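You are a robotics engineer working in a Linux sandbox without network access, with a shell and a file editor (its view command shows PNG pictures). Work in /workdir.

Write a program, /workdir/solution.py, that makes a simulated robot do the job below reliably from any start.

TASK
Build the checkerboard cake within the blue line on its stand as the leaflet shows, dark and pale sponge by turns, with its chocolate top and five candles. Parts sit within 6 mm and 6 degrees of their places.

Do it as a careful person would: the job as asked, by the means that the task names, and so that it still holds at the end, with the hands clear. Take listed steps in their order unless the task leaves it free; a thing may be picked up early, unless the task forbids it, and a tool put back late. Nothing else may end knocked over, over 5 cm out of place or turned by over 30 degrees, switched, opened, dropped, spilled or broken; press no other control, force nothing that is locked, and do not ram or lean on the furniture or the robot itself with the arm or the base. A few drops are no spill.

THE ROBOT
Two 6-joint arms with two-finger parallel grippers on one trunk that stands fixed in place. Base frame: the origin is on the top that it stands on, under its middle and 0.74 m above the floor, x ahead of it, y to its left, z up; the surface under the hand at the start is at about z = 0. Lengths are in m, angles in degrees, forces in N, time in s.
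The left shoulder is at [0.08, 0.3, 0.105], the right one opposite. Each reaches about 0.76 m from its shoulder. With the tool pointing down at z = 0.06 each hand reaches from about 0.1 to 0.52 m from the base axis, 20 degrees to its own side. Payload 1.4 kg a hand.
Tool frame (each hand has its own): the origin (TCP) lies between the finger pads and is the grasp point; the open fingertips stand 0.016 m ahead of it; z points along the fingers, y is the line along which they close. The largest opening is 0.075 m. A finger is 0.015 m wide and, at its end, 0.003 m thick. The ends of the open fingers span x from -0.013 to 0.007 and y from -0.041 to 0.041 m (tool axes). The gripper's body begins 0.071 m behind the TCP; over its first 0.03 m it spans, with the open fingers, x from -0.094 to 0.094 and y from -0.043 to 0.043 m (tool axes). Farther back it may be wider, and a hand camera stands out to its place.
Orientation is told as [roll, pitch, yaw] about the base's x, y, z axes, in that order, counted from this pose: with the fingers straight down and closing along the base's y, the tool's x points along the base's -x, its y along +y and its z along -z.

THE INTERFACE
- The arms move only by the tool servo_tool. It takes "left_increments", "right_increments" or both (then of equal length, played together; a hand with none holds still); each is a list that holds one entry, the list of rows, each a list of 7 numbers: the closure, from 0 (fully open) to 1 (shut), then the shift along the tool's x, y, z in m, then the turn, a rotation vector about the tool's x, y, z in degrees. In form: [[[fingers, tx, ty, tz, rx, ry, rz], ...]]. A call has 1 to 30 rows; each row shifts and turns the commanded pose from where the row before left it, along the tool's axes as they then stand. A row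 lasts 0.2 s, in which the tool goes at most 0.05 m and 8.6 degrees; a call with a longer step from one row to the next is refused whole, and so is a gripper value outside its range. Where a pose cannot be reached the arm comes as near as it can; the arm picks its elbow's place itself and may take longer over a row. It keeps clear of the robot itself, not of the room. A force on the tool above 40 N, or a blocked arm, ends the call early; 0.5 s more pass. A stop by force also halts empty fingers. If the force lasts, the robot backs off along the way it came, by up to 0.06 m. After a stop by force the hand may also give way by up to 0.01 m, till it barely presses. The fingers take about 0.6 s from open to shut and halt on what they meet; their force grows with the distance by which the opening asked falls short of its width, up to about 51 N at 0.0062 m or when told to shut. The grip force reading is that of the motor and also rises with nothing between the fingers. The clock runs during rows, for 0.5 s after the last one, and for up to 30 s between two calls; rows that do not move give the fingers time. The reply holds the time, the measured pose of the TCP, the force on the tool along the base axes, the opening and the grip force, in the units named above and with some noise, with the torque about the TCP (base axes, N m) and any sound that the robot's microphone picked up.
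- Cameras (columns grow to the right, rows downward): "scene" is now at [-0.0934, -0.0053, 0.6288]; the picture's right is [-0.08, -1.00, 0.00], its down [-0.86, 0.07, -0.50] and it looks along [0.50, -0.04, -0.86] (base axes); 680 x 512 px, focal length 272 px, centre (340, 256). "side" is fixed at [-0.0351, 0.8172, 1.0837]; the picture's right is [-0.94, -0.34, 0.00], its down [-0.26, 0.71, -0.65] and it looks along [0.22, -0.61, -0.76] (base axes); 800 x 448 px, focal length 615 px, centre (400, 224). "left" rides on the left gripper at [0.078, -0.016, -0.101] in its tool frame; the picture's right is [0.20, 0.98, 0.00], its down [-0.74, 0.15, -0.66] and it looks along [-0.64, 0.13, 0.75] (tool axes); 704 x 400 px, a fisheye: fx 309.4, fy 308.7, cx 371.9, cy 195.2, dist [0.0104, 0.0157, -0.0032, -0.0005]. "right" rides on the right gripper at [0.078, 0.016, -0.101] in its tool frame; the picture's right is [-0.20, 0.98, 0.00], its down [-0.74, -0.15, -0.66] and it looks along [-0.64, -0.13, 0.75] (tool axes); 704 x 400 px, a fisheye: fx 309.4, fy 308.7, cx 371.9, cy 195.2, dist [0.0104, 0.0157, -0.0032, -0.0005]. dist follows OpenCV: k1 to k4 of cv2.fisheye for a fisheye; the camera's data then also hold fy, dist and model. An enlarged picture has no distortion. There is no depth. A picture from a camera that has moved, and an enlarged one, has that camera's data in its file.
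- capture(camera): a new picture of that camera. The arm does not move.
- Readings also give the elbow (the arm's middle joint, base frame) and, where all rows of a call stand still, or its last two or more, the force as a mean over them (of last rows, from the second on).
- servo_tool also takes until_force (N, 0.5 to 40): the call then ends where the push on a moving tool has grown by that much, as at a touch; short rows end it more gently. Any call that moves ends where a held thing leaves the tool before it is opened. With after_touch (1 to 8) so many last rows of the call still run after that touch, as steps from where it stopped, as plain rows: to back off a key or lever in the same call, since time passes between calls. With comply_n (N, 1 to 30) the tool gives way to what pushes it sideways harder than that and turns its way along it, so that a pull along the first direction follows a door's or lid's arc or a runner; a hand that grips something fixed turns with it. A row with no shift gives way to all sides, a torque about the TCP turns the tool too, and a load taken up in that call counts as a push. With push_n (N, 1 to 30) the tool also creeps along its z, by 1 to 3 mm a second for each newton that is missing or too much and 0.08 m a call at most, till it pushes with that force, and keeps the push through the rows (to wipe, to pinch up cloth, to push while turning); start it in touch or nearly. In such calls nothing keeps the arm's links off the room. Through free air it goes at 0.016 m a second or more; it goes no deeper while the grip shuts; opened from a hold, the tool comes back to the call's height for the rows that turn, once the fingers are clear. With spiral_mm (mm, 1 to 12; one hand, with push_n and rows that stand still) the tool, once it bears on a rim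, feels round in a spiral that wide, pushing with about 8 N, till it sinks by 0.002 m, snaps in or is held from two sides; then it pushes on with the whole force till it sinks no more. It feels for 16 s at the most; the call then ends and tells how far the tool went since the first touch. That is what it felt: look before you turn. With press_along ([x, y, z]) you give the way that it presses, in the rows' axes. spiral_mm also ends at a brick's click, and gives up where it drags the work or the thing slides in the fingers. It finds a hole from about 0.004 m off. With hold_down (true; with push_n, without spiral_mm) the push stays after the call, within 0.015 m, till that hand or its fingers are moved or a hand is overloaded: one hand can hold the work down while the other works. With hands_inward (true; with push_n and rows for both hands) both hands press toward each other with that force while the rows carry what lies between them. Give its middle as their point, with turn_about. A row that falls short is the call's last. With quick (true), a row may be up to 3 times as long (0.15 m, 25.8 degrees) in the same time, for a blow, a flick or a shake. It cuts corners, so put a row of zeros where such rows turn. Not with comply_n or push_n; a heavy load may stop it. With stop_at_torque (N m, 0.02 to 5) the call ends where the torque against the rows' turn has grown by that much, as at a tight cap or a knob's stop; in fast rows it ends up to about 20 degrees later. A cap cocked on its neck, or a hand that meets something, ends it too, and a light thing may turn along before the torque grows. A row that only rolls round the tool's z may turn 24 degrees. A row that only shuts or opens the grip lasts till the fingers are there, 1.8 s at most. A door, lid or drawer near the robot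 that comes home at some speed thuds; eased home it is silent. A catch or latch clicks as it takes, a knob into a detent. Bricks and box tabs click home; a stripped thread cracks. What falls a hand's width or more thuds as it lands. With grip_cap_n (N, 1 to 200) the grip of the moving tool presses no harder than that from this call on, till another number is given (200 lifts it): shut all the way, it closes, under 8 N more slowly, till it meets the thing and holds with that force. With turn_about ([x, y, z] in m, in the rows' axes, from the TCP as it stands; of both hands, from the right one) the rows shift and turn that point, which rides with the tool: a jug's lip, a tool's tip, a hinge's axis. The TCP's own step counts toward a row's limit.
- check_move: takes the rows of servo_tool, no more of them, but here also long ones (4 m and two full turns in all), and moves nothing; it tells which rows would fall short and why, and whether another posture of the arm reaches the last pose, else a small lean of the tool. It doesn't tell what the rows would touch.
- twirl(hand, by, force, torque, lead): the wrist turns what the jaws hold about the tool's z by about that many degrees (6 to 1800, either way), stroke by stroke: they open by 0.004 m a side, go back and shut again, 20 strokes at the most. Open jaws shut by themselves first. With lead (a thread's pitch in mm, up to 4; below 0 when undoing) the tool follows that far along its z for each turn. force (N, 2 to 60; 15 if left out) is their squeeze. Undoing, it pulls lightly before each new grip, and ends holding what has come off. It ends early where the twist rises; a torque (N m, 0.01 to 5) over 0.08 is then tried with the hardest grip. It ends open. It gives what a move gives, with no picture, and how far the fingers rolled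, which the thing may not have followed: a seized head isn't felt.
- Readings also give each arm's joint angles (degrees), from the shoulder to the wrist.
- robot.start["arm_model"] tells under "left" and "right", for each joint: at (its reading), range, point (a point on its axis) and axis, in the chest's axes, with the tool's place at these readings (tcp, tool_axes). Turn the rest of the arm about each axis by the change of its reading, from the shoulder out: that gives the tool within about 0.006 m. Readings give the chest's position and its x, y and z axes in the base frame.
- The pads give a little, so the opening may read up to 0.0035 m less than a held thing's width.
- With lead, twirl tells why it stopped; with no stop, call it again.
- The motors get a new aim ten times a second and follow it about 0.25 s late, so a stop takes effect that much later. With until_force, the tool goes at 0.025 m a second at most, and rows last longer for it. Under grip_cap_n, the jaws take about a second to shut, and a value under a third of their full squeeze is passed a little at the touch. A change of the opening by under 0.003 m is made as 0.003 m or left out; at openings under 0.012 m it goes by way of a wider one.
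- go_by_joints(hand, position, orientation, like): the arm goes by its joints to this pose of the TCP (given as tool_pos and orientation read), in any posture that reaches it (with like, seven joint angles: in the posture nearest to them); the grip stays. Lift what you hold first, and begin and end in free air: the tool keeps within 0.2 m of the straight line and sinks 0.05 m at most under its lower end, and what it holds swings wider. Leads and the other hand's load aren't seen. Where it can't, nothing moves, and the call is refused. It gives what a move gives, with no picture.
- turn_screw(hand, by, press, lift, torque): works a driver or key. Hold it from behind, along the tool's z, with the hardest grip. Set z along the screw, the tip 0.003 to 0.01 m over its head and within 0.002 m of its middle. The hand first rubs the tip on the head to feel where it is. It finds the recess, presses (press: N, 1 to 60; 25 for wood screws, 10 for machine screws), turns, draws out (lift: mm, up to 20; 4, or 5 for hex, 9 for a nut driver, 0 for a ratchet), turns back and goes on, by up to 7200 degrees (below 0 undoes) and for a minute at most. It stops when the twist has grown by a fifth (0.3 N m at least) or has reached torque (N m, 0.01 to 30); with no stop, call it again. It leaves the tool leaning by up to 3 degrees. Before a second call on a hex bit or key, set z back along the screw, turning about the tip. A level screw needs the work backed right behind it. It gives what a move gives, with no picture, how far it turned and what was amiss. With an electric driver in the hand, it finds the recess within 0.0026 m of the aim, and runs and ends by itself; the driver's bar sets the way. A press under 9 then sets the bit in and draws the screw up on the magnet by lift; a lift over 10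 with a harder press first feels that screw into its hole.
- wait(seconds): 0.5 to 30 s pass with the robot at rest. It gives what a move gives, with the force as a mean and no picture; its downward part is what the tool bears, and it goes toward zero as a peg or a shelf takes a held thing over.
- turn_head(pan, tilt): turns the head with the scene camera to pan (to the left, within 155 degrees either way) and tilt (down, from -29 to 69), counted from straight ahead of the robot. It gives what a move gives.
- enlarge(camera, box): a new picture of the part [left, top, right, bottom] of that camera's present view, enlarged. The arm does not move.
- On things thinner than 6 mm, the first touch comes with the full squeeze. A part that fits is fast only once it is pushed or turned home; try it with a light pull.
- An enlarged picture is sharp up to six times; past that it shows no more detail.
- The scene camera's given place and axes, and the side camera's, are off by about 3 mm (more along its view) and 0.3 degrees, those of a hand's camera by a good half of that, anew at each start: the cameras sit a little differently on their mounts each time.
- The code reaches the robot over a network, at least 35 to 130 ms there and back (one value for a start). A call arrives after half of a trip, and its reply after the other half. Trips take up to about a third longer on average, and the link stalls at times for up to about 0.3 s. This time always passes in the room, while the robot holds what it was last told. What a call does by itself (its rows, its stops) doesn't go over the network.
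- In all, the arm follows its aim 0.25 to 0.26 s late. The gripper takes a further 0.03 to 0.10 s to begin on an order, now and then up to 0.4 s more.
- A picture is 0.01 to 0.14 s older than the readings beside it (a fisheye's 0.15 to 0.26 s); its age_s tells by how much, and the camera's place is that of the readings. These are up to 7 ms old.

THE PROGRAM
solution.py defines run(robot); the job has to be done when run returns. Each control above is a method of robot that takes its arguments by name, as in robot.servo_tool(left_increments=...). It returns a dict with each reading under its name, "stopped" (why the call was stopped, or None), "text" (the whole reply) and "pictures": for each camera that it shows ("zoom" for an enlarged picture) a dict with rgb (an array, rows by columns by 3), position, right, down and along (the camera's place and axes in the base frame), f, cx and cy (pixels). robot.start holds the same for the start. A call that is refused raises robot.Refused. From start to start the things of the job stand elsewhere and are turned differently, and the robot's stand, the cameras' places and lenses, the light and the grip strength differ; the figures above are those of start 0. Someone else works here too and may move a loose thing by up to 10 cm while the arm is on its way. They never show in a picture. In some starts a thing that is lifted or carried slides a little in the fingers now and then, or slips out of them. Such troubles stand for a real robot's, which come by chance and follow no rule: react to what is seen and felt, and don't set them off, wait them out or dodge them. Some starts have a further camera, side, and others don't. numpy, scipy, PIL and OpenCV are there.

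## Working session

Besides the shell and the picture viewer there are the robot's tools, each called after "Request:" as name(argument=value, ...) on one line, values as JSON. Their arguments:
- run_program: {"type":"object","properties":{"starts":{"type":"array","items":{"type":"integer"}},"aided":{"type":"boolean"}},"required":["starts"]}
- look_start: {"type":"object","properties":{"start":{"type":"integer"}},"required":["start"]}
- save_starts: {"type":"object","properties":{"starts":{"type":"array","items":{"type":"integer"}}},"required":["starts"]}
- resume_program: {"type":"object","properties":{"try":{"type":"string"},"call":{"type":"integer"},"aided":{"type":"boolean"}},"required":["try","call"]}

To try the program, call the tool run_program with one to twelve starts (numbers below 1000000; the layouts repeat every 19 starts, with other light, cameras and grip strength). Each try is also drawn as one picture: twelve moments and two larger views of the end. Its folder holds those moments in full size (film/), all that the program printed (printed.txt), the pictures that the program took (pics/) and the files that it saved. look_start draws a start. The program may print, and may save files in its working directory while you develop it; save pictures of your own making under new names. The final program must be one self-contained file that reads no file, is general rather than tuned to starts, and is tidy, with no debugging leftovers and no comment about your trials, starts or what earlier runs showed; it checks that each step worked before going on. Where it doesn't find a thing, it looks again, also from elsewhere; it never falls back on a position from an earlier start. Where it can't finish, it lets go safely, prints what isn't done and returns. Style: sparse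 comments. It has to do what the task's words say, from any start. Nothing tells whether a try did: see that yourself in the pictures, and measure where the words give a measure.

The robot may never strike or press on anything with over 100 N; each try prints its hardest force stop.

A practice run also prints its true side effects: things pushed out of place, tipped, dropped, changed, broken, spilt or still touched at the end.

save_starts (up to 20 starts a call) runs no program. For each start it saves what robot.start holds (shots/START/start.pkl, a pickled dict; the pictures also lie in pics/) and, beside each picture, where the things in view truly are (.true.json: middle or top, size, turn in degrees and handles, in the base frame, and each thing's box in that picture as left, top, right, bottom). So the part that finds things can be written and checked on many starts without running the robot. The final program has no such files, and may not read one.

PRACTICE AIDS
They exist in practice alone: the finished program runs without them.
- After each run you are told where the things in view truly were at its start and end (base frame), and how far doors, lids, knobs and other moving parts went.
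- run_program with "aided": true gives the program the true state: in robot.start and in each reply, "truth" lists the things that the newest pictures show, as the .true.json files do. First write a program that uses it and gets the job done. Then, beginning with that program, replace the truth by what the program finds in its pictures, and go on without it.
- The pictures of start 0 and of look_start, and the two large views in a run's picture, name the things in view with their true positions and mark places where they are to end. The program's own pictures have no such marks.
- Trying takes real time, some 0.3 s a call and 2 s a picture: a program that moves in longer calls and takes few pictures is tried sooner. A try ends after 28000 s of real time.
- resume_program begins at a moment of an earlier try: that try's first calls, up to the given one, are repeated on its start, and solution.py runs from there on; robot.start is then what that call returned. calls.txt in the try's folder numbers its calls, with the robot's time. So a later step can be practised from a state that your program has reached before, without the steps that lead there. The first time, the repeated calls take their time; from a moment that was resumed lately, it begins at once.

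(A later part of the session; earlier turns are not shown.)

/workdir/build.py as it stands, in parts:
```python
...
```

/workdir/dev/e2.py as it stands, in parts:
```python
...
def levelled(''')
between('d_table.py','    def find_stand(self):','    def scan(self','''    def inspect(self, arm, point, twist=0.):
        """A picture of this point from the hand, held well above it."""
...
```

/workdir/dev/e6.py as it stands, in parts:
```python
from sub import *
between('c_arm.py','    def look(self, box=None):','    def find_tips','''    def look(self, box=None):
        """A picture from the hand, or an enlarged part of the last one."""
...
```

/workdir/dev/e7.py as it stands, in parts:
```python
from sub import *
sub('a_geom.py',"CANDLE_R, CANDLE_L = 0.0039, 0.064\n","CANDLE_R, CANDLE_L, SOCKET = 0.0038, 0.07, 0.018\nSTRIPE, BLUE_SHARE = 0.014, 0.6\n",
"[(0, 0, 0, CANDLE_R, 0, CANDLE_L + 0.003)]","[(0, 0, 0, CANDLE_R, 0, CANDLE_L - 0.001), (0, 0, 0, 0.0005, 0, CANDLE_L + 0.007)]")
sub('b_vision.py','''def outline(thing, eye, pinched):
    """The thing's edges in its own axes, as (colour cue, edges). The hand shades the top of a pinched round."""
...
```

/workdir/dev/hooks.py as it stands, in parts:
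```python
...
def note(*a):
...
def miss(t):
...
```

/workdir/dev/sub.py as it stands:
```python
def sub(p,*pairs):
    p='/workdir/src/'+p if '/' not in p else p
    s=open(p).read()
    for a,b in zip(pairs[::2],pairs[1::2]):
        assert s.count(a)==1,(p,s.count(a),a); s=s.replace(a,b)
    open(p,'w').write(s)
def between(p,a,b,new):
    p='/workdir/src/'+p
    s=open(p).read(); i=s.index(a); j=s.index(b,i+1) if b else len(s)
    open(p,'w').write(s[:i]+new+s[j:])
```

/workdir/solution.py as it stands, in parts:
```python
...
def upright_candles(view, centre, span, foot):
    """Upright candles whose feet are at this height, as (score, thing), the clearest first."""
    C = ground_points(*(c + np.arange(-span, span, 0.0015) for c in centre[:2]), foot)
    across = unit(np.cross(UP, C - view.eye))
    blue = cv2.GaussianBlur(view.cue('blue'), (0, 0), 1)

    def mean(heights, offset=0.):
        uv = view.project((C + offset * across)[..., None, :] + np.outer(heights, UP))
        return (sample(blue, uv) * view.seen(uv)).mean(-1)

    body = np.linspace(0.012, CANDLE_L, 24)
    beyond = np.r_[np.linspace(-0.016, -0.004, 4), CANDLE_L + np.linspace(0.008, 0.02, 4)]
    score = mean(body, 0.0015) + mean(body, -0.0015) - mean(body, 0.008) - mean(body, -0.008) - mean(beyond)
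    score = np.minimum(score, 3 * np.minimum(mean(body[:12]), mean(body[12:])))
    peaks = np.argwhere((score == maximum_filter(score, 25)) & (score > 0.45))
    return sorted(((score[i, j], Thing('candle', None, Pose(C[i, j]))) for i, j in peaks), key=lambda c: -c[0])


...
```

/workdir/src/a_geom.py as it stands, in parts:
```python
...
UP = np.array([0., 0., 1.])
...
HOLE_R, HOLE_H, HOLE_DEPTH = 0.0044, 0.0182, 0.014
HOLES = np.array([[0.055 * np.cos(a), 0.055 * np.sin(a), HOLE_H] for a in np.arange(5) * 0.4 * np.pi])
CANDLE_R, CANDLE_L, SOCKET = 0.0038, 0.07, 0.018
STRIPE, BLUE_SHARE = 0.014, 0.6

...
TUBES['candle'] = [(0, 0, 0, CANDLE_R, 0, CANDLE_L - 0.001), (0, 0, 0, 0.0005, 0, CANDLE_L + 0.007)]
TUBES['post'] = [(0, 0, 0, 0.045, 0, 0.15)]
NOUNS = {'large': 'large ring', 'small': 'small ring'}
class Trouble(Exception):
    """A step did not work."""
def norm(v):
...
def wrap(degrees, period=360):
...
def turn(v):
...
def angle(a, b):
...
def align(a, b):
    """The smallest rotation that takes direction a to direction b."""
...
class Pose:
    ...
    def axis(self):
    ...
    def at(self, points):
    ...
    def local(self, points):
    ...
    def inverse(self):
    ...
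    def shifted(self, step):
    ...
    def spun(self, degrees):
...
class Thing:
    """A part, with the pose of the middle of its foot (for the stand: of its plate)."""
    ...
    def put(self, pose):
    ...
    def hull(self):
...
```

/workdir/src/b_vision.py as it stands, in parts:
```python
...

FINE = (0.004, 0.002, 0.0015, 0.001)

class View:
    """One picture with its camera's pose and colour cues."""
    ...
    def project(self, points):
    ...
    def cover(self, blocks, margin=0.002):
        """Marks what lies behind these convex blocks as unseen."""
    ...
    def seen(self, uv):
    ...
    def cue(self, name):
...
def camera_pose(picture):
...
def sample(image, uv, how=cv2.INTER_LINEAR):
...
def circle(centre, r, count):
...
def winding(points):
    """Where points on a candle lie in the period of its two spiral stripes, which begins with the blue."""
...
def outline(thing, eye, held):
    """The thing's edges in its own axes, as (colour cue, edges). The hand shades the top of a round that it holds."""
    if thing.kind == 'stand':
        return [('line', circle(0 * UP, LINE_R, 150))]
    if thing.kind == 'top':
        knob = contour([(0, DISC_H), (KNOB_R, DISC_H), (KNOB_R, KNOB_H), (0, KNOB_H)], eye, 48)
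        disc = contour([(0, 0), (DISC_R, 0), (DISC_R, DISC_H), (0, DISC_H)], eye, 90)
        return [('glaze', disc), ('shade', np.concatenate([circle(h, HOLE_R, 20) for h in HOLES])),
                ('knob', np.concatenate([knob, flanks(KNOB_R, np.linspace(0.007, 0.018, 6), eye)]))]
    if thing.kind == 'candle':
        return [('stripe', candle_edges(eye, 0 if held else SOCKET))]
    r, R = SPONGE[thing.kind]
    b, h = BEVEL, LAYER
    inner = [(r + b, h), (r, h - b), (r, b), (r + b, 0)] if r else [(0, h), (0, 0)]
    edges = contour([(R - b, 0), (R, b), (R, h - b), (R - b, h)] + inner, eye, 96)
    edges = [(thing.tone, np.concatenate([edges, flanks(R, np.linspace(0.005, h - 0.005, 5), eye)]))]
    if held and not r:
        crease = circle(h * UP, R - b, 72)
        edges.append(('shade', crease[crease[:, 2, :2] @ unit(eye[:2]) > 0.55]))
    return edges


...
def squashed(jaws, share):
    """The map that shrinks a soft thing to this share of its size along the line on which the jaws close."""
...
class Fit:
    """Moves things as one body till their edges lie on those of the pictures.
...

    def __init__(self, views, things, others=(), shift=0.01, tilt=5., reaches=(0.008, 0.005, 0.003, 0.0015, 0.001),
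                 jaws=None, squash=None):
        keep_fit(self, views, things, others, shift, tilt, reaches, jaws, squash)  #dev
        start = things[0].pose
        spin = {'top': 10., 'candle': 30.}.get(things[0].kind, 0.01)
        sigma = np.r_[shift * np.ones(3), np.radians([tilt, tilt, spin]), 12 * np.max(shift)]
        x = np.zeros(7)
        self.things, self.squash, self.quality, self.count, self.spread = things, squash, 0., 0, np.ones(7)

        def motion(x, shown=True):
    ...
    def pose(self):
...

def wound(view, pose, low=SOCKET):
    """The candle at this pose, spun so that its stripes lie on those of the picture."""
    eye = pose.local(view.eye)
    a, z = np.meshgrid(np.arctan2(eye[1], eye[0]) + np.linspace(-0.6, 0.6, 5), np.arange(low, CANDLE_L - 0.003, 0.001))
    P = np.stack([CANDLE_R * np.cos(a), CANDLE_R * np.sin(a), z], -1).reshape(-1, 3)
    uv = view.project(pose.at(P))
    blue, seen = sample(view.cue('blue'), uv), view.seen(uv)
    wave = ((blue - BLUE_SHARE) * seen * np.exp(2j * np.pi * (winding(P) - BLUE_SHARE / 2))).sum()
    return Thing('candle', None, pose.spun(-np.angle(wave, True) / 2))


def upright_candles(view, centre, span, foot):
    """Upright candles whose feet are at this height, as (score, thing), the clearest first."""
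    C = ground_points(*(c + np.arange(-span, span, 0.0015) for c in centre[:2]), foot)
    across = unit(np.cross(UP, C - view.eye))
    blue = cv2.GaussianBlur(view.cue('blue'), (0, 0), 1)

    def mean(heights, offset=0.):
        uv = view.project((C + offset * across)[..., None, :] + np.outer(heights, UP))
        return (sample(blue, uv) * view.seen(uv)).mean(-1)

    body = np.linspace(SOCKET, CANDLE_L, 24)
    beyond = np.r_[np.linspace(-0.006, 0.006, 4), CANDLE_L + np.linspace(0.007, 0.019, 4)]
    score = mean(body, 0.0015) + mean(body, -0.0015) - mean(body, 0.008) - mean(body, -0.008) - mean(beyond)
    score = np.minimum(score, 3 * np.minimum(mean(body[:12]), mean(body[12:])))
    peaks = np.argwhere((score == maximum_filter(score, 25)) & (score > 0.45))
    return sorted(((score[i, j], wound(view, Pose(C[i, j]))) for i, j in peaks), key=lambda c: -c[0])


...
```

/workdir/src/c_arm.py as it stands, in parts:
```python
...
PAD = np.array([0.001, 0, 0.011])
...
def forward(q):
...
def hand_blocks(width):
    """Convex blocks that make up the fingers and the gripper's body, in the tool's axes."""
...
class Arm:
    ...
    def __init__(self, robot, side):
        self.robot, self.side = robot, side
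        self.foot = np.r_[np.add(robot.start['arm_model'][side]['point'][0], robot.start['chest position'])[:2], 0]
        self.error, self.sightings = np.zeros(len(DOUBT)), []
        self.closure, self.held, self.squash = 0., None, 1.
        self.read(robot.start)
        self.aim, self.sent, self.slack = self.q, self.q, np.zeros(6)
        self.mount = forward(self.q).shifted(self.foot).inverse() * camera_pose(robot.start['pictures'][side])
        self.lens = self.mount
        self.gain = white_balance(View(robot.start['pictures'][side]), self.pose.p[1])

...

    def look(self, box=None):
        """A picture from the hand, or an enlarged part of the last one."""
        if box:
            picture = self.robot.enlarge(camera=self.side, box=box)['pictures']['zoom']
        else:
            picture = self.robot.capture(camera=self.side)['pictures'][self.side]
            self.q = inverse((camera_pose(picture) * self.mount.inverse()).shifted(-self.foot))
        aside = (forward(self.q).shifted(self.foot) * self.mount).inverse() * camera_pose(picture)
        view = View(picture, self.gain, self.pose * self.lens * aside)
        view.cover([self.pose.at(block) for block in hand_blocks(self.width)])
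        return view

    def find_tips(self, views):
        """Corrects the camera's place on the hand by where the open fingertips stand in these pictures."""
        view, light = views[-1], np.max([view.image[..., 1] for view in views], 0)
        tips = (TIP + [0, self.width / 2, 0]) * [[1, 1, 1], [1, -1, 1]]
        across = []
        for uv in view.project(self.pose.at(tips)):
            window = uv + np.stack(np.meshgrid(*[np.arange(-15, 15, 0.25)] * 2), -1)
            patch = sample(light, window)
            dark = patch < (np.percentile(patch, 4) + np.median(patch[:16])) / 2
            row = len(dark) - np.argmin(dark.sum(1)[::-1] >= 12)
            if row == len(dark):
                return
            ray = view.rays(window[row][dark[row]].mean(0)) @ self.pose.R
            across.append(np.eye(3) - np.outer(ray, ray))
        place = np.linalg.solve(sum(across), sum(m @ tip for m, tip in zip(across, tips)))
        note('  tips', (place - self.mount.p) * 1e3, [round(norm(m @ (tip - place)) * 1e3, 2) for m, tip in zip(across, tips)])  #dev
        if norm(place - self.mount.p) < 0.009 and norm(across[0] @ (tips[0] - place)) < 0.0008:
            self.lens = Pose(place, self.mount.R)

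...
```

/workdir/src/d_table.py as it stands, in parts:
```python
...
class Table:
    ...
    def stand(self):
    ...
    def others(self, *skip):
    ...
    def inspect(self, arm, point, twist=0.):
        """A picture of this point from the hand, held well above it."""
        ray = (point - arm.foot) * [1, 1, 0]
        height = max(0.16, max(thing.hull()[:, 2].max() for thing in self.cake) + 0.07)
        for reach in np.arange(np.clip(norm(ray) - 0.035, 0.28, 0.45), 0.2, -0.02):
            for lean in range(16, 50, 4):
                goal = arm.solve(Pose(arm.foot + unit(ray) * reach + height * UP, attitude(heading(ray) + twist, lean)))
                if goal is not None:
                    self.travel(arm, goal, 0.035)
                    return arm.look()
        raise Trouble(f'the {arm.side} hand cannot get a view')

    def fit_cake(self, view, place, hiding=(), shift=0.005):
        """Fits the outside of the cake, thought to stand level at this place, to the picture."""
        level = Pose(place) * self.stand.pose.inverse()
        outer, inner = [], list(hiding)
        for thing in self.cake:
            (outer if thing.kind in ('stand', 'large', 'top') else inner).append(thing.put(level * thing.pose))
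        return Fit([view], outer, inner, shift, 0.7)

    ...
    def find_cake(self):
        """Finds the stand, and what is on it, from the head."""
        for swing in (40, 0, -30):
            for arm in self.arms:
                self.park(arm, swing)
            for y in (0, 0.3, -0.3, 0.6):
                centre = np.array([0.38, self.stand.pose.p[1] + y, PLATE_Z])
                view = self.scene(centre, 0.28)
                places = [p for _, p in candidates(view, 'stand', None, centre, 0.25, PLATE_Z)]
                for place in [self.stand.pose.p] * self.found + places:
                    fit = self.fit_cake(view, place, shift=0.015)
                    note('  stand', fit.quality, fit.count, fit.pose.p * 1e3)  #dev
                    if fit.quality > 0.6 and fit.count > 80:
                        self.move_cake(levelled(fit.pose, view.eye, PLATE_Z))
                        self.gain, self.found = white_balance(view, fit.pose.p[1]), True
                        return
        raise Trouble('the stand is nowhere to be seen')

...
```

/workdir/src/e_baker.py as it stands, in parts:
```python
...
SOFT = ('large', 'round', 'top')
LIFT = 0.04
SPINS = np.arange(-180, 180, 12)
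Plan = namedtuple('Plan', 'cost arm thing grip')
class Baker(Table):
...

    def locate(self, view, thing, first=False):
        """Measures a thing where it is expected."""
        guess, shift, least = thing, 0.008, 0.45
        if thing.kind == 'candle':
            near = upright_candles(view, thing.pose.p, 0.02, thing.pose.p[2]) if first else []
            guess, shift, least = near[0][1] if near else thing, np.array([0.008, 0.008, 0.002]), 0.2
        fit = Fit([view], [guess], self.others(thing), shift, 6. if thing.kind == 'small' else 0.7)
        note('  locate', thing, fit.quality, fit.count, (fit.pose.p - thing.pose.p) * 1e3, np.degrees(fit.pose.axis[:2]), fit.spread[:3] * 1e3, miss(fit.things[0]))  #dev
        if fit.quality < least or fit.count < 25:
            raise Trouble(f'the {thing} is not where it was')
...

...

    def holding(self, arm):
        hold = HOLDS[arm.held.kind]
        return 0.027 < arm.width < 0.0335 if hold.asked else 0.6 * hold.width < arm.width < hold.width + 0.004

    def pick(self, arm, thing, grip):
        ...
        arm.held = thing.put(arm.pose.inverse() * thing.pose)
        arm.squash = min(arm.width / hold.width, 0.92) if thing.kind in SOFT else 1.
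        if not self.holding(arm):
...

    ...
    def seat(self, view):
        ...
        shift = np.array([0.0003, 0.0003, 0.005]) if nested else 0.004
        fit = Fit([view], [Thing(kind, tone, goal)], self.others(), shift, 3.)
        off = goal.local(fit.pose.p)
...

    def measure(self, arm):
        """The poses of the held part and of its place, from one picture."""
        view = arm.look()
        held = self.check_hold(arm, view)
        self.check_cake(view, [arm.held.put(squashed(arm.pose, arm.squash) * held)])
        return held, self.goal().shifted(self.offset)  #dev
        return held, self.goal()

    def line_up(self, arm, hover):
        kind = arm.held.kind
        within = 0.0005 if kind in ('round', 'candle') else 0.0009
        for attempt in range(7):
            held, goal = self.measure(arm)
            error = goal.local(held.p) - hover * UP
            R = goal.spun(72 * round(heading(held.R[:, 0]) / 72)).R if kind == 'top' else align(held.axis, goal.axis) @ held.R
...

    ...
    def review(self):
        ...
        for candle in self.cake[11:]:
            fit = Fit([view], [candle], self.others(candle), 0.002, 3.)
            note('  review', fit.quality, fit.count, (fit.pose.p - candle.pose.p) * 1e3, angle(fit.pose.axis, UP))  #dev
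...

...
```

View /workdir/pics/a.png

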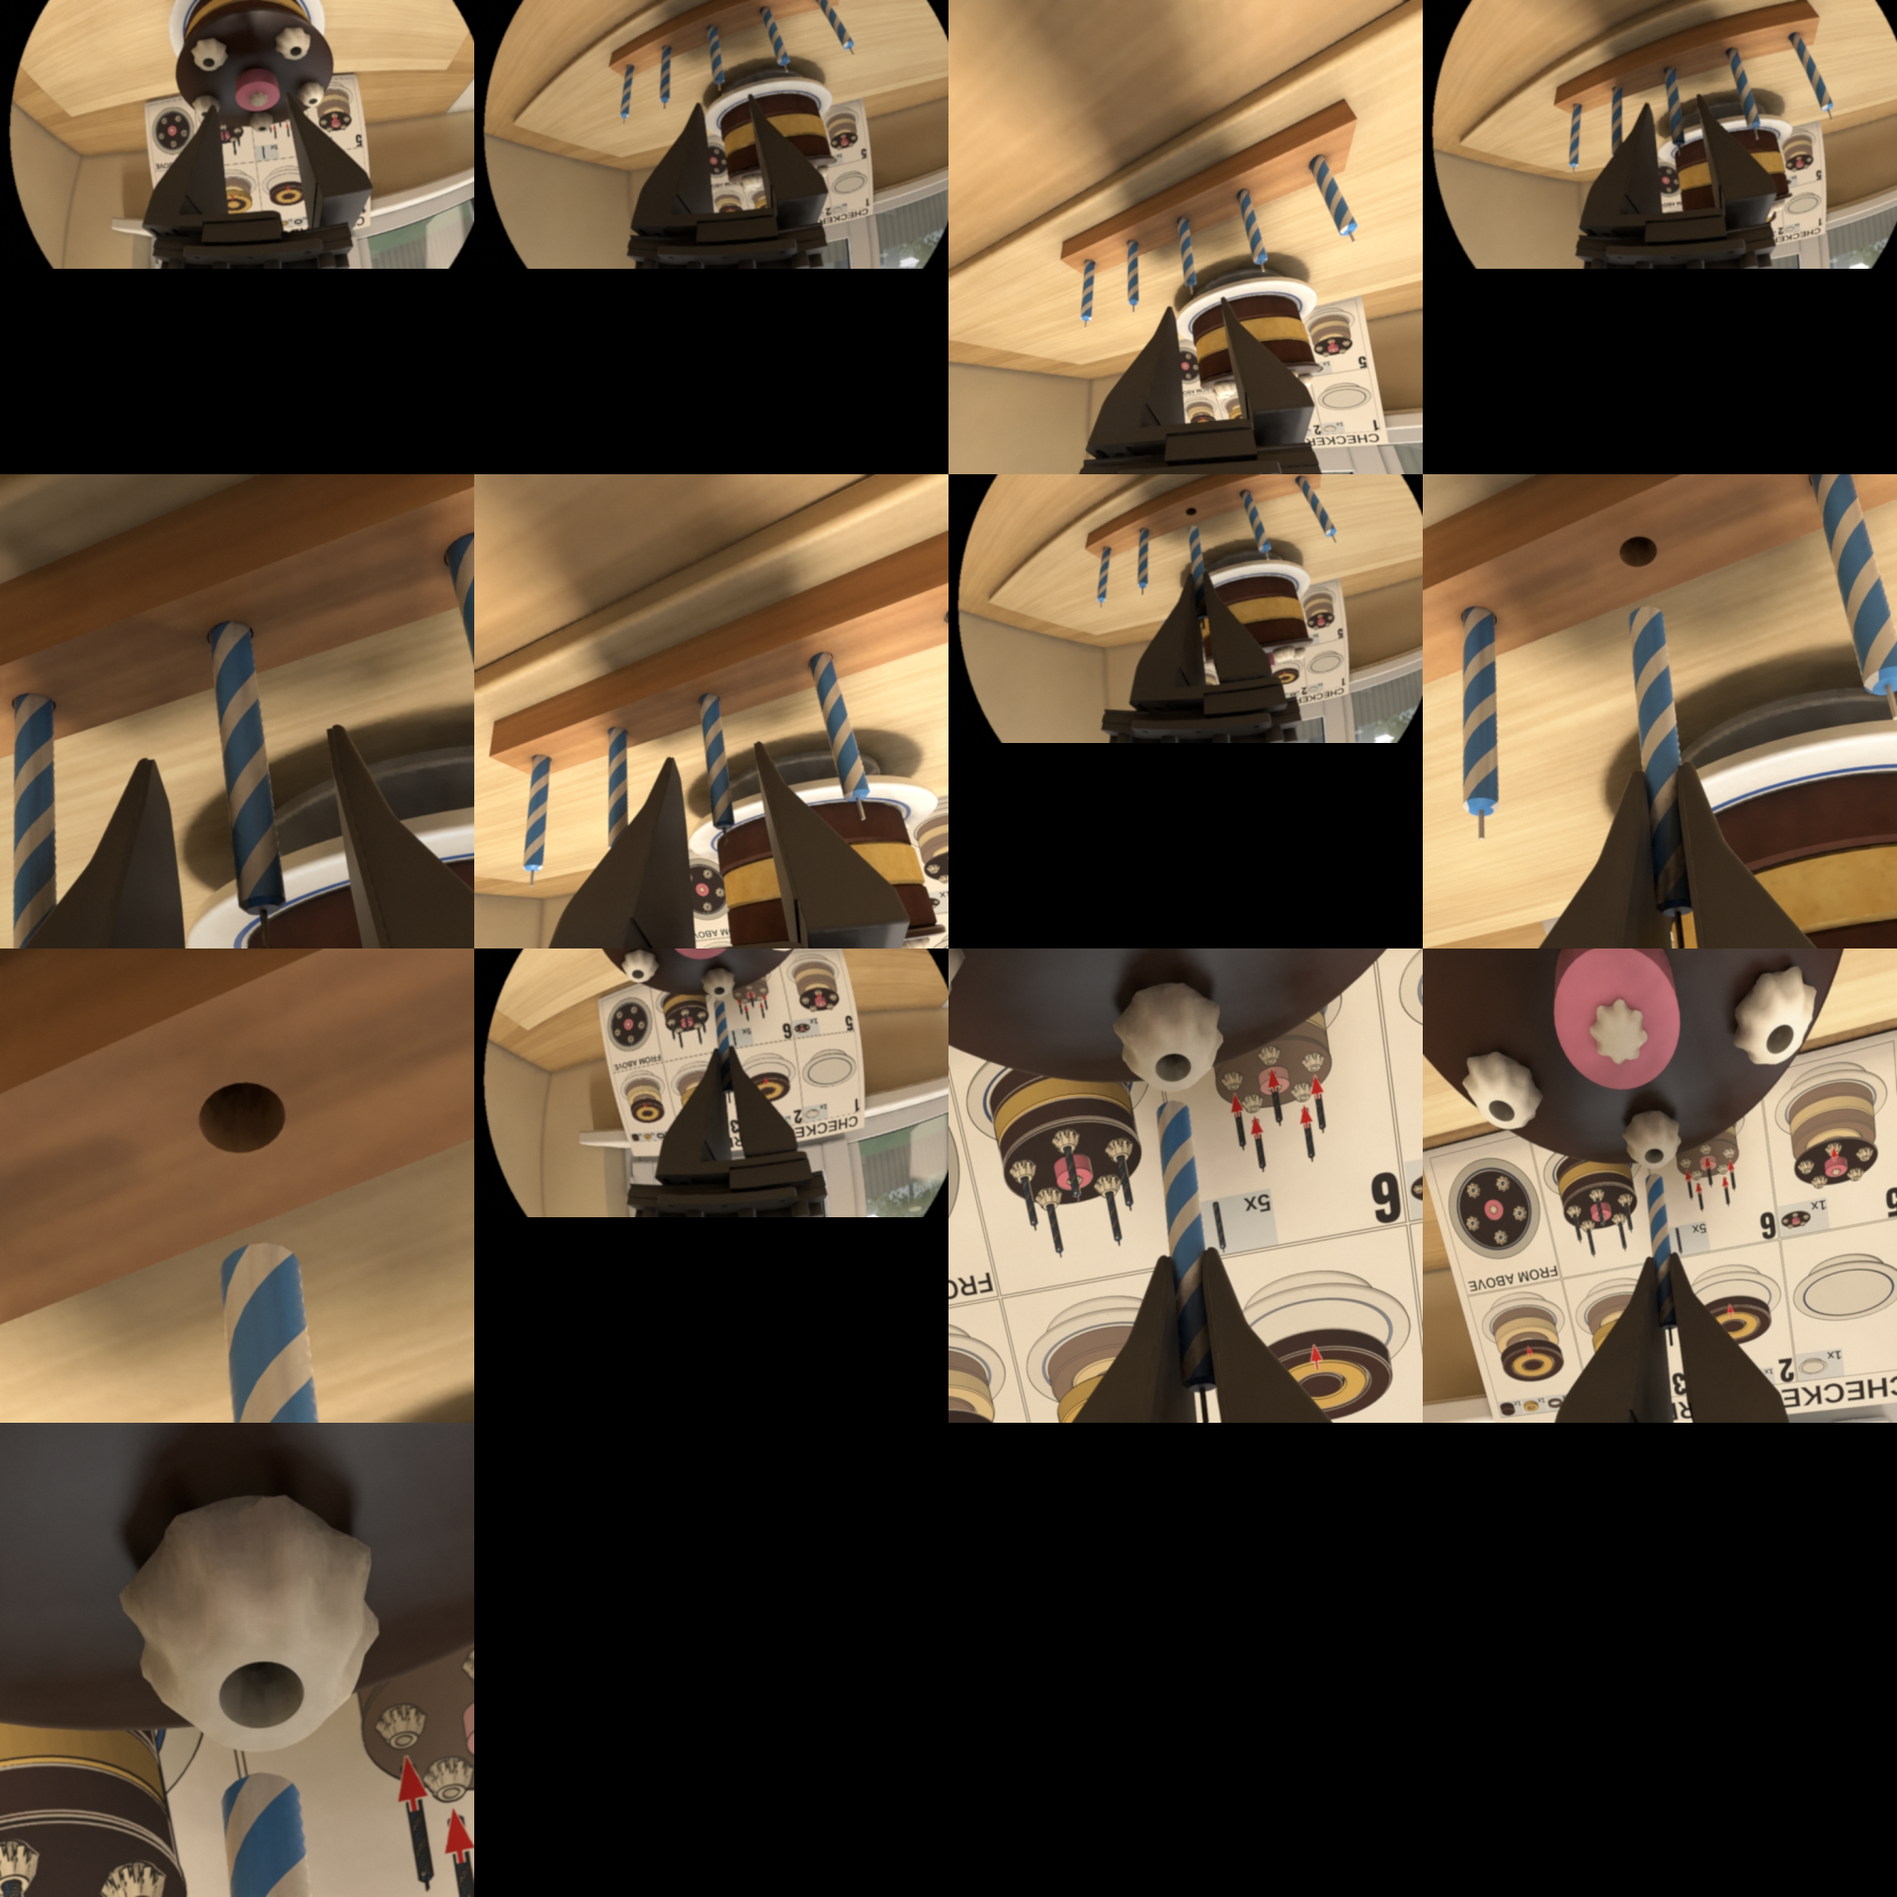

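```bash
cd /workdir/dev; cat > /tmp/ed.py <<'EOF'
from sub import *
sub('a_geom.py','CANDLE_R, CANDLE_L, SOCKET = 0.0038, 0.07, 0.018','CANDLE_R, CANDLE_L, SOCKET = 0.00378, 0.07, 0.018','STRIPE, BLUE_SHARE = 0.014, 0.6','STRIPE, BLUE_SHARE = 0.01475, 0.6',
"TUBES['post']","TUBES['hole'] = [(0, 0, HOLE_R, HOLE_R + 0.001, 0, HOLE_DEPTH)]\nTUBES['post']")
sub('b_vision.py',"""    if thing.kind == 'candle':
        return [('stripe',""","""    if thing.kind == 'hole':
        return [('shade', circle(HOLE_DEPTH * UP, HOLE_R, 48))]
    if thing.kind == 'candle':
        return [('stripe',""",
"FINE = (0.004, 0.002, 0.0015, 0.001)","COARSE = (0.008, 0.005, 0.003, 0.0015, 0.001)\nFINE = (0.003, 0.002, 0.001, 0.0007, 0.0005)",
"""others=(), shift=0.01, tilt=5., reaches=(0.008, 0.005, 0.003, 0.0015, 0.001),
                 jaws=None, squash=None):""","""others=(), shift=0.01, tilt=5., reaches=COARSE, jaws=None, squash=None):""")
between('c_arm.py',"    def look(self","    def find_tips",'''    def view(self, picture, margin):
        aside = (forward(self.q).shifted(self.foot) * self.mount).inverse() * camera_pose(picture)
        view = View(picture, self.gain, self.pose * self.lens * aside)
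        view.cover([self.pose.at(block) for block in hand_blocks(self.width)], margin)
        return view

    def look(self, *close):
        """A picture from the hand and, if any things are named, an enlarged one of these."""
        picture = self.robot.capture(camera=self.side)['pictures'][self.side]
        self.q = inverse((camera_pose(picture) * self.mount.inverse()).shifted(-self.foot))
        views = [self.view(picture, 0.002)]
        if close:
            uv = views[0].project(np.vstack([thing.hull() for thing in close]))
            size = np.array(views[0].free.shape[::-1])
            box = [*np.clip(uv.min(0) - 20, 0, size - 60), *np.clip(uv.max(0) + 20, 60, size)]
            reply = self.robot.enlarge(camera=self.side, box=[int(v) for v in box])
            views.append(self.view(reply['pictures']['zoom'], 0.0005))
        return views

''')
sub('c_arm.py',"self.closure, self.held, self.squash = 0., None, 1.","self.closure, self.held, self.squash = 0., None, None")
sub('d_table.py',"return arm.look()","return arm.look()[0]",
"def fit_cake(self, view, place","def fit_cake(self, views, place","to the picture.","to the pictures.","return Fit([view], outer, inner, shift, 0.7)","return Fit(views, outer, inner, shift, 0.7)",
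"self.fit_cake(view, place, shift=0.015)","self.fit_cake([view], place, shift=0.015)")
EOF
python3 /tmp/ed.py; grep -n "look(\|fit_cake\|check_cake\|check_hold\|FINE" ../src/*.py; cat t17.py | head -12
```

```text
../src/b_vision.py:3:FINE = (0.004, 0.002, 0.0015, 0.001)
../src/c_arm.py:108:    def look(self, box=None):
../src/d_table.py:88:                    return arm.look()
../src/d_table.py:91:    def fit_cake(self, view, place, hiding=(), shift=0.005):
../src/d_table.py:114:                    fit = self.fit_cake(view, place, shift=0.015)
../src/e_baker.py:92:    def check_hold(self, arm, view, first=False):
../src/e_baker.py:131:            self.locate(arm.look(), thing, height > 0)
../src/e_baker.py:133:        self.locate(arm.look(), thing)
../src/e_baker.py:144:        self.check_hold(arm, arm.look(), True)
../src/e_baker.py:173:                        self.check_hold(arm, arm.look())
../src/e_baker.py:194:    def check_cake(self, view, hiding):
../src/e_baker.py:196:        fit = self.fit_cake(view, self.stand.pose.p, hiding)
../src/e_baker.py:203:            fit = Fit([view], [last], hiding + self.others(last), np.array([0.002, 0.002, 1e-5]), 0.01, FINE)
../src/e_baker.py:231:        view = arm.look()
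../src/e_baker.py:232:        held = self.check_hold(arm, view)
../src/e_baker.py:233:        self.check_cake(view, [arm.held.put(squashed(arm.pose, arm.squash) * held)])
../src/e_baker.py:284:                self.check_cake(view, [thing.put(self.goal())])
../src/e_baker.py:320:        fit = self.fit_cake(view, self.stand.pose.p)
from m import *
run='021_start15'; V={}
for e in load(run):
    if e[1]=='note:view':
        k=e[2]; V[k['n']]=View(loadpic(pic(run,k['n'])),k['gain'],Pose(k['p'],k['R'])); V[k['n']].tool=Pose(*k['tool'])
def logs(v):
    r,g,b=cv2.split(np.log(v.image*np.float32(v.gain)+6)); return b-r
def unwrap(v,pose,z0=-.004,z1=.075,R=.0039):
    e=pose.local(v.eye); a0=np.arctan2(e[1],e[0])
    zs=np.arange(z0,z1,.0001); s=np.arange(-.007,.007,.0001)
    Z,S=np.meshgrid(zs,s,indexing='ij'); d=np.sqrt(np.maximum(R*R-S*S,0))
    P=np.stack([d*np.cos(a0)-S*np.sin(a0),d*np.sin(a0)+S*np.cos(a0),Z],-1)Traceback (most recent call last):
  File "/tmp/ed.py", line 1, in <module>
    from sub import *
ModuleNotFoundError: No module named 'sub'
```

```bash
cd /workdir/dev; export PYTHONPATH=/workdir/dev; python3 /tmp/ed.py; cat > /tmp/ed2.py <<'EOF'
from sub import *
between('b_vision.py',"def wound(","def upright_candles",'''def wound(view, pose, free):
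    """The candle's pose, spun till its stripes lie on those of the picture and, if its foot is free, slid to that."""
    eye = pose.local(view.eye)
    a, z = np.meshgrid(np.arctan2(eye[1], eye[0]) + np.linspace(-0.9, 0.9, 9), np.arange(-0.012, CANDLE_L - 0.003, 0.0003))
    P = np.stack([CANDLE_R * np.cos(a), CANDLE_R * np.sin(a), z], -1)
    uv = view.project(pose.at(P))
    blue = (sample(view.cue('blue'), uv) - 0.5) * view.seen(uv)
    phase = np.angle((blue * (z > (0.004 if free else SOCKET)) * np.exp(2j * np.pi * winding(P))).sum()) / (2 * np.pi)
    gain = (blue * (abs(wrap(winding(P) - phase, 1)) < BLUE_SHARE / 2 - 0.05) * (z < 0.012)).sum(1)
    foot = z[np.cumsum(gain).argmin(), 0] * free
    return (pose * Pose(foot * UP)).spun(180 * (foot / STRIPE - phase + BLUE_SHARE / 2))


def fit_part(views, thing, others, shift, tilt, jaws=None, squash=None):
    """Fits one part. A candle's spin is found anew each time and left out of the result."""
    if thing.kind != 'candle':
        return Fit(views, [thing], others, shift, tilt, COARSE, jaws, squash)
    fit = Fit(views, [thing.put(wound(views[-1], thing.pose, bool(jaws)))], others, shift, tilt, FINE, jaws)
    fit.things = [thing.put(Pose(fit.pose.p, align(thing.pose.axis, fit.pose.axis) @ thing.pose.R))]
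    return fit


''')
sub('b_vision.py',"(score[i, j], wound(view, Pose(C[i, j])))","(score[i, j], Thing('candle', None, Pose(C[i, j])))")
between('e_baker.py',"    def locate(self","    def holding",'''    def locate(self, arm, thing, first=False):
        """Measures a thing where it is expected."""
        guess, shift, tilt = thing, 0.008, 6. if thing.kind == 'small' else 0.7
        views = arm.look(*[thing] * (thing.kind == 'candle' and not first))
        if thing.kind == 'candle':
            near = upright_candles(views[0], thing.pose.p, 0.02, thing.pose.p[2]) if first else []
            guess, shift, tilt = thing.put(Pose(near[0][1].pose.p, thing.pose.R)) if near else thing, 0.003, 1.5
        fit = fit_part(views, guess, self.others(thing), shift, tilt)
        note('  locate', thing, fit.quality, fit.count, (fit.pose.p - thing.pose.p) * 1e3, np.degrees(fit.pose.axis[:2]), fit.spread[:3] * 1e3, miss(fit.things[0]))  #dev
        if fit.quality < 0.45 or fit.count < 25:
            raise Trouble(f'the {thing} is not where it was')
        thing.pose = fit.pose

    def check_hold(self, arm, views, first=False):
        """Measures how the thing sits in the fingers, in which it may have slid or swung."""
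        kind = arm.held.kind
        good = 0.6 if kind in ('top', 'candle') else 0.7

        def attempt(change, shift, tilt):
            held = arm.held.put(arm.pose * Pose(PAD) * change * Pose(-PAD) * arm.held.pose)
            return fit_part(views, held, self.others(), shift, tilt, arm.pose, arm.squash)

        steady = kind in ('round', 'candle') and not first
        fit = attempt(Pose(0 * UP), *((0.0006, 2.) if steady else (0.002, 4.)))
        if fit.quality < good or norm(fit.pose.p - arm.pose.at(arm.held.pose.p)) > 0.002:
            sag = -0.005 * arm.pose.R[2]
            droop = np.array([np.sign(arm.held.pose.p[1]), 0, 0] if kind == 'large' else [0, 1, 0])
            angles = (0, 10, 25, 45, 70, 90) if kind == 'large' else (0, 8, -8, 20, -20, 35, -35)
            fits = [attempt(Pose(sag * (a == 0 or kind == 'large'), turn(np.radians(a) * droop)), 0.003, 8.) for a in angles]
            note('  slid?', fit.quality, fit.count, [(round(f.quality, 2), int(f.count)) for f in fits])  #dev
            fit = max([fit, *fits], key=lambda fit: fit.quality * fit.count)
        note('  held', fit.quality, fit.count, (arm.pose.local(fit.pose.p) - arm.held.pose.p) * 1e3, np.degrees(fit.pose.axis[:2]), fit.spread[:3] * 1e3, arm.width * 1e3, fit.squash, miss(fit.things[0]))  #dev
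        if fit.quality < 0.5 * good or fit.count < 15:
            raise Trouble(f'the {arm.held} is not seen in the hand')
        arm.held.pose, arm.squash = arm.pose.inverse() * fit.pose, fit.squash
        return fit.pose

    def watch(self, arm, *also):
        """Pictures of the held part. A candle is too slim to be measured without enlarging."""
        return arm.look(*[arm.held.put(arm.pose * arm.held.pose), *also] * (arm.held.kind == 'candle'))

''')
sub('e_baker.py',"0.6 * hold.width < arm.width","0.6 * hold.width - 0.0012 < arm.width",
"self.locate(arm.look(), thing, height > 0)","self.locate(arm, thing, height > 0)",
"self.locate(arm.look(), thing)","self.locate(arm, thing)",
"if thing.kind in SOFT else 1.","if thing.kind in SOFT else None",
"self.check_hold(arm, arm.look(), True)","self.check_hold(arm, self.watch(arm), True)",
"self.check_hold(arm, arm.look())","self.check_hold(arm, self.watch(arm))",
"def check_cake(self, view, hiding)","def check_cake(self, views, hiding)","fit = self.fit_cake(view, self.stand.pose.p, hiding)","fit = self.fit_cake(views, self.stand.pose.p, hiding)",
"Fit([view], [last], hiding + self.others(last), np.array([0.002, 0.002, 1e-5]), 0.01, FINE)","Fit(views, [last], hiding + self.others(last), LEVEL, 0.01, COARSE[1:])",
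"LIFT = 0.04","LIFT = 0.04\nLEVEL = np.array([0.002, 0.002, 1e-5])",
"fit = Fit([view], [Thing(kind, tone, goal)], self.others(), shift, 3.)","fit = fit_part([view], Thing(kind, tone, goal), self.others(), shift, 3.)",
"self.check_cake(view, [thing.put(self.goal())])","self.check_cake([view], [thing.put(self.goal())])",
"fit = self.fit_cake(view, self.stand.pose.p)\n","fit = self.fit_cake([view], self.stand.pose.p)\n",
"Fit([view], [candle], self.others(candle), 0.002, 3.)","fit_part([view], candle, self.others(candle), 0.002, 3.)")
between('e_baker.py',"    def measure(self","    def line_up",'''    def measure(self, arm):
        """The poses of the held part and of its place, from one and the same view."""
        views = self.watch(arm, Thing('hole', None, self.goal()))
        held = self.check_hold(arm, views)
        hiding = [arm.held.put(squashed(arm.pose, arm.squash or 1) * held)]
        self.check_cake(views, hiding)
        goal = self.goal()
        if arm.held.kind == 'candle':
            fit = Fit(views[1:], [Thing('hole', None, goal)], hiding, LEVEL / 2, 0.01, FINE[2:])
            note('  hole', fit.quality, fit.count, (fit.pose.p - goal.p) * 1e3)  #dev
            goal = fit.pose if fit.quality > 0.5 and fit.count > 20 else goal
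        return held, goal

''')
EOF
python3 /tmp/ed2.py; cd ..; python3 build.py x_full 020_start15 30
```

```text
[(0, 9), (30, 10), (65, 10), (141, 10), (175, 10), (208, 10)]
x_full 1423 lines
```

Request:
resume_program(try="020_start15", call=340, aided=true)

```text
start 15: the program ran to its end; ended at 1184 s after 311 calls; force stops 0; side effects: cake candle0 is still touched; picture: runs/022_start15/film.png
truly, at the start (base frame, m): cake stand middle [0.417, -0.27, 0.034], turned -90.0 degrees; chocolate sponge round middle [0.312, -0.43, 0.027], turned -90.0 degrees; small vanilla sponge ring middle [0.247, -0.65, 0.027], turned -180.0 degrees; large chocolate sponge ring middle [0.454, 0.09, 0.027], turned -90.0 degrees; vanilla sponge round middle [0.397, -0.43, 0.027], turned -90.0 degrees; small chocolate sponge ring middle [0.15, -0.486, 0.013], turned 105.0 degrees; large vanilla sponge ring middle [0.29, 0.09, 0.027], turned -90.0 degrees; chocolate sponge round middle [0.481, -0.452, 0.027], turned -139.0 degrees; small vanilla sponge ring middle [0.292, -0.07, 0.027], turned -90.0 degrees; large chocolate sponge ring middle [0.452, -0.075, 0.027], turned -90.0 degrees; chocolate cake top middle [0.442, -0.6, 0.026], turned -90.0 degrees; birthday candle middle [0.244, -0.19, 0.054], turned -90.0 degrees; birthday candle middle [0.244, -0.235, 0.054], turned -90.0 degrees; birthday candle middle [0.244, -0.28, 0.054], turned -90.0 degrees; birthday candle middle [0.244, -0.325, 0.054], turned -90.0 degrees; birthday candle middle [0.244, -0.37, 0.054], turned -90.0 degrees
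truly, at the end (base frame, m): cake stand middle [0.417, -0.27, 0.034], turned -90.0 degrees; large chocolate sponge ring middle [0.423, -0.27, 0.119], turned -128.0 degrees; small chocolate sponge ring middle [0.418, -0.269, 0.093], turned 167.0 degrees; large vanilla sponge ring middle [0.419, -0.269, 0.093], turned -136.0 degrees; chocolate sponge round middle [0.423, -0.269, 0.119], turned -116.0 degrees; small vanilla sponge ring middle [0.424, -0.27, 0.119], turned -148.0 degrees; large chocolate sponge ring middle [0.416, -0.27, 0.067], turned -109.0 degrees; chocolate cake top middle [0.477, -0.267, 0.144], turned -23.0 degrees; birthday candle middle [0.471, -0.273, 0.202], turned -109.0 degrees; birthday candle middle [0.244, -0.235, 0.054], turned -90.0 degrees; birthday candle middle [0.244, -0.28, 0.054], turned -90.0 degrees; birthday candle middle [0.244, -0.325, 0.054], turned -90.0 degrees; birthday candle middle [0.244, -0.37, 0.054], turned -90.0 degrees; cake leaflet middle [0.644, -0.285, 0.133], turned -89.0 degrees; birch pastry board middle [0.372, -0.27, 0.017], turned -90.0 degrees; folded red t-shirt middle [0.229, 0.605, 0.031], turned -89.0 degrees
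10 the candle cannot be lined up
10 the candle cannot be lined up
10 the cake is not where it was
10 the cake is not where it was
10 the cake is not where it was
gave up
```

```bash
cd /workdir; grep -v "    off" runs/022*/notes.txt | sed -E 's/ +/ /g; s/\[ /[/g' | cut -c1-190 | head -70
```

```text
c0 p1 [1s cpu 2] PLAN candle right 1.32 lean 28.0 None
c2 p2 locate candle 0.72 90.14 [-5.7 1.3 2. ] [1.2 0.4] [0.5 1.1 1.3] | true [244. -190. 54.] t0 miss [1. -1.6 1.9]
c6 p4 locate candle 0.78 195.33 [-1.4 -0.7 2. ] [0.7 0. ] [0.2 0.5 0.6] | true [244. -190. 54.] t0 miss [-0.8 -2.6 3.9]
c9 p6 locate candle 0.66 164.94 [-0.4 0.3 -0.6] [0.6 -0.1] [0.3 0.5 0.4] | true [244. -190. 54.] t0 miss [-1.2 -2.3 3.3]
c11 p6 gripped 6.9 32.8
c14 p8 slid? 0.78 165.61 [(np.float64(0.79), 167), (np.float64(0.78), 132), (np.float64(0.76), 137), (np.float64(0.79), 157), (np.float64(0.34), 73), (np.float64(0.4), 66), (np.float64(0.21)
c14 p8 held 0.79 167.05 [-2.1 -0.1 -1.9] [0.6 -0. ] [0.1 0.7 0.7] 6.9 None | true [244. -191. 83.] t0 miss [-1.6 -2.6 5.3]
c14 p8 slid [-0.7 -0.1 -2.4]
c17 p10 held 0.74 153.67 [-0. -0. -0.] [0.3 0.1] [0.1 0.4 0.4] 6.9 None | true [470. -268. 204.] t0 miss [-2.1 -2.3 3.9]
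c17 p10 cake 0.91 119.2 [-2.2 -1.2 -0.2] [0.8 -0.4] [0.5 0.2 0.4] | true [417. -270. 34.] t0 miss [-1.9 -2.8 -0.4]
c17 p10 last 0.91 119.31 [0. 0. 0.] rel [0.5 3. 78. ] -0.05 [0.1 0.1 0. ] | true [416. -267. 144.] t0 miss [1.1 -3.6 -0.4]
c17 p10 hole 1.0 48.0 [0.4 0.1 -0. ]
c17 p10 error [-5.2 0.4 18.8] 0.61
c23 p12 held 0.77 157.43 [0. -0.3 0.2] [0.9 -0.4] [0.1 0.4 0.4] 6.9 None | true [475. -270. 187.] t1 miss [-2. -0.4 3. ]
c23 p12 cake 0.9 122.43 [0.8 1.5 -0.1] [0.7 -0. ] [0.5 0.2 0.3] | true [417. -270. 34.] t0 miss [-1.1 -1.5 -0.5]
c23 p12 last 0.9 122.4 [0. 0. -0.] rel [0.5 3. 78. ] -0.06 [0.1 0.1 0. ] | true [416. -267. 143.] t0 miss [1.9 -1.5 0.5]
c23 p12 hole 0.92 36.0 [0.4 -0.2 -0. ]
c23 p12 error [-1. -1.4 1. ] 0.43
c29 p14 held 0.75 155.69 [-0. 0.3 0.2] [0.3 0.2] [0.1 0.4 0.4] 6.9 None | true [476. -267. 187.] t0 miss [-1.9 -1.9 3. ]
c29 p14 cake 0.87 119.63 [0.4 -0.9 0.4] [1. -0.1] [0.4 0.2 0.3] | true [417. -270. 34.] t0 miss [-0.8 -2.3 -0.1]
c29 p14 last 0.88 119.42 [-0. -0. 0.] rel [0.5 3. 78. ] -0.01 [0.1 0.1 0. ] | true [417. -267. 143.] t0 miss [1.7 -2.6 0.8]
c29 p14 hole 0.95 38.0 [0.5 -0. -0. ]
c29 p14 error [-0.5 0.6 0.9] 0.79
c35 p16 held 0.75 155.94 [-0.1 0. -0.1] [0.8 -0.1] [0.1 0.4 0.4] 6.9 None | true [477. -268. 186.] t1 miss [-2.1 -1.7 3.4]
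c35 p16 cake 0.91 125.2 [2.2 0.4 -0.4] [0.6 -0.1] [0.4 0.2 0.3] | true [417. -270. 34.] t0 miss [1.5 -1.8 -0.6]
c35 p16 last 0.91 125.19 [-0. 0. 0.] rel [0.5 3. 78. ] -0.01 [0.1 0.1 0. ] | true [419. -267. 143.] t0 miss [1.2 -2. 0.4]
c35 p16 hole 0.96 35.37 [0.3 -0. -0. ]
c35 p16 error [-1.1 -0.5 0.4] 0.19
c41 p18 held 0.75 154.54 [0. -0. 0.1] [0.3 -0.2] [0.1 0.4 0.4] 6.9 None | true [479. -267. 186.] t0 miss [-2.1 -1.7 3.3]
c41 p18 cake 0.89 125.95 [2.6 0.2 0.2] [0.6 -0.1] [0.4 0.2 0.3] | true [417. -270. 34.] t0 miss [4.1 -1.6 -0.4]
c41 p18 last 0.89 125.8 [0. 0. 0.] rel [0.5 3. 78. ] -0.03 [0.1 0.1 0. ] | true [422. -267. 143.] t0 miss [0.7 -1.9 0.6]
c41 p18 hole 0.95 34.3 [0.2 -0. -0. ]
c41 p18 error [-1.3 0.3 0.1] 0.29
c47 p20 held 0.74 154.81 [0. -0. 0.1] [0.5 -0.1] [0.1 0.4 0.4] 6.9 None | true [481. -267. 187.] t0 miss [-2. -1.4 2.7]
c47 p20 cake 0.84 118.55 [1.9 0.3 0.1] [1. -0.1] [0.4 0.2 0.3] | true [417. -270. 34.] t0 miss [5.8 -1.3 -0.2]
c47 p20 last 0.85 119.6 [-0. -0. 0.] rel [0.5 3. 78. ] -0.01 [0.1 0.1 0. ] | true [424. -267. 143.] t0 miss [1.2 -1.6 0.7]
c47 p20 hole 0.98 34.41 [0.5 -0. -0. ]
c47 p20 error [-2.2 0.3 0.7] 0.5
c53 p22 held 0.76 158.18 [-0. -0. 0.1] [0.7 -0.2] [0.1 0.4 0.4] 6.9 None | true [483. -267. 187.] t0 miss [-1.2 -1.3 2.6]
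c53 p22 cake 0.86 123.27 [3.2 -0. -0. ] [0.8 -0.1] [0.4 0.2 0.3] | true [417. -270. 34.] t0 miss [9.1 -1.3 -0.2]
c53 p22 last 0.86 123.65 [0. 0. -0.] rel [0.5 3. 78. ] -0.03 [0.1 0.1 0. ] | true [427. -266. 143.] t0 miss [1.1 -2.6 0.7]
c53 p22 hole 0.97 33.85 [0.3 -0.1 -0. ]
c53 p22 error [-2.2 0.5 0.3] 0.05
c57 p22 TROUBLE the candle cannot be lined up
c60 p24 held 0.84 175.4 [-0.1 -0. 0. ] [0.6 -0.1] [0.1 0.4 0.4] 6.9 None | true [397. -431. 74.] t0 miss [0.3 -1.8 3.9]
c61 p24 eased [2.1 -0.4 2.6] [-0.1 0.5 -1.2 0.9 0.3 -0.1]
c66 p25 stand 0.37 165.12 [401.1 -261.5 79.3]
c66 p25 stand 0.51 226.94 [419.9 -273. 49.5]
c68 p26 stand 0.85 58.32 [416.5 -273.3 54. ]
c70 p27 stand 0.77 70.88 [415. -268.9 57.6]
c72 p28 stand 0.0 0 [426.3 -271.4 53.8]
c76 p29 stand 0.35 150.38 [402.4 -262.2 78.2]
c76 p29 stand 0.52 218.88 [420.3 -273. 49.1]
c78 p30 stand 0.86 57.6 [417.3 -273.7 53. ]
c80 p31 stand 0.71 65.7 [418.6 -271. 53.3]
c82 p32 stand 0.0 0 [426.3 -271.4 53.8]
c82 p32 stand 0.12 10.8 [245.2 561.5 56.8]
c86 p33 stand 0.76 122.53 [419.5 -272.7 50.5]
c88 p34 seat 0.0 0 [0. 0. 0.] 0.0 [] | true [399. -431. 49.] t0 miss [74.6 162.3 122.2]
c92 p35 survey 0 0 77.0
c92 p35 candle [244. -371.7 19. ] 0.0 | true [244. -370. 54.] t0 miss [0. -1.7 0. ]
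c92 p35 candle [244. -326.7 19. ] 0.0 | true [244. -325. 54.] t0 miss [0. -1.7 0. ]
c92 p35 candle [245.5 -281.7 19. ] 0.0 | true [244. -280. 54.] t0 miss [1.5 -1.7 0. ]
c92 p35 candle [245.5 -236.7 19. ] 0.0 | true [244. -235. 54.] t0 miss [1.5 -1.7 0. ]
c92 p35 candle [395.5 -430.2 19. ] 0.0 | true [399. -431. 49.] t0 miss [-3.5 0.8 5. ]
c92 p35 [508s cpu 13] PLAN candle right 1.32 lean 28.0 None
c94 p36 locate candle 0.76 93.95 [-0.4 0.4 0.8] [-0.6 0.5] [1.4 0.6 1.6] | true [399. -431. 49.] t0 miss [-4.3 1.5 5.8]
c97 p38 locate candle 0.82 204.34 [2.7 -2.3 -2.4] [-0.1 0.5] [0.3 0.5 0.6] | true [399. -431. 49.] t0 miss [-1.2 -0.7 3.4]
c100 p40 locate candle 0.81 202.85 [0.7 -0.4 -1.1] [0. 0.4] [0.2 0.5 0.4] | true [399. -431. 49.] t0 miss [-0.5 -1.2 2.3]
c102 p40 gripped 6.7 39.8
```

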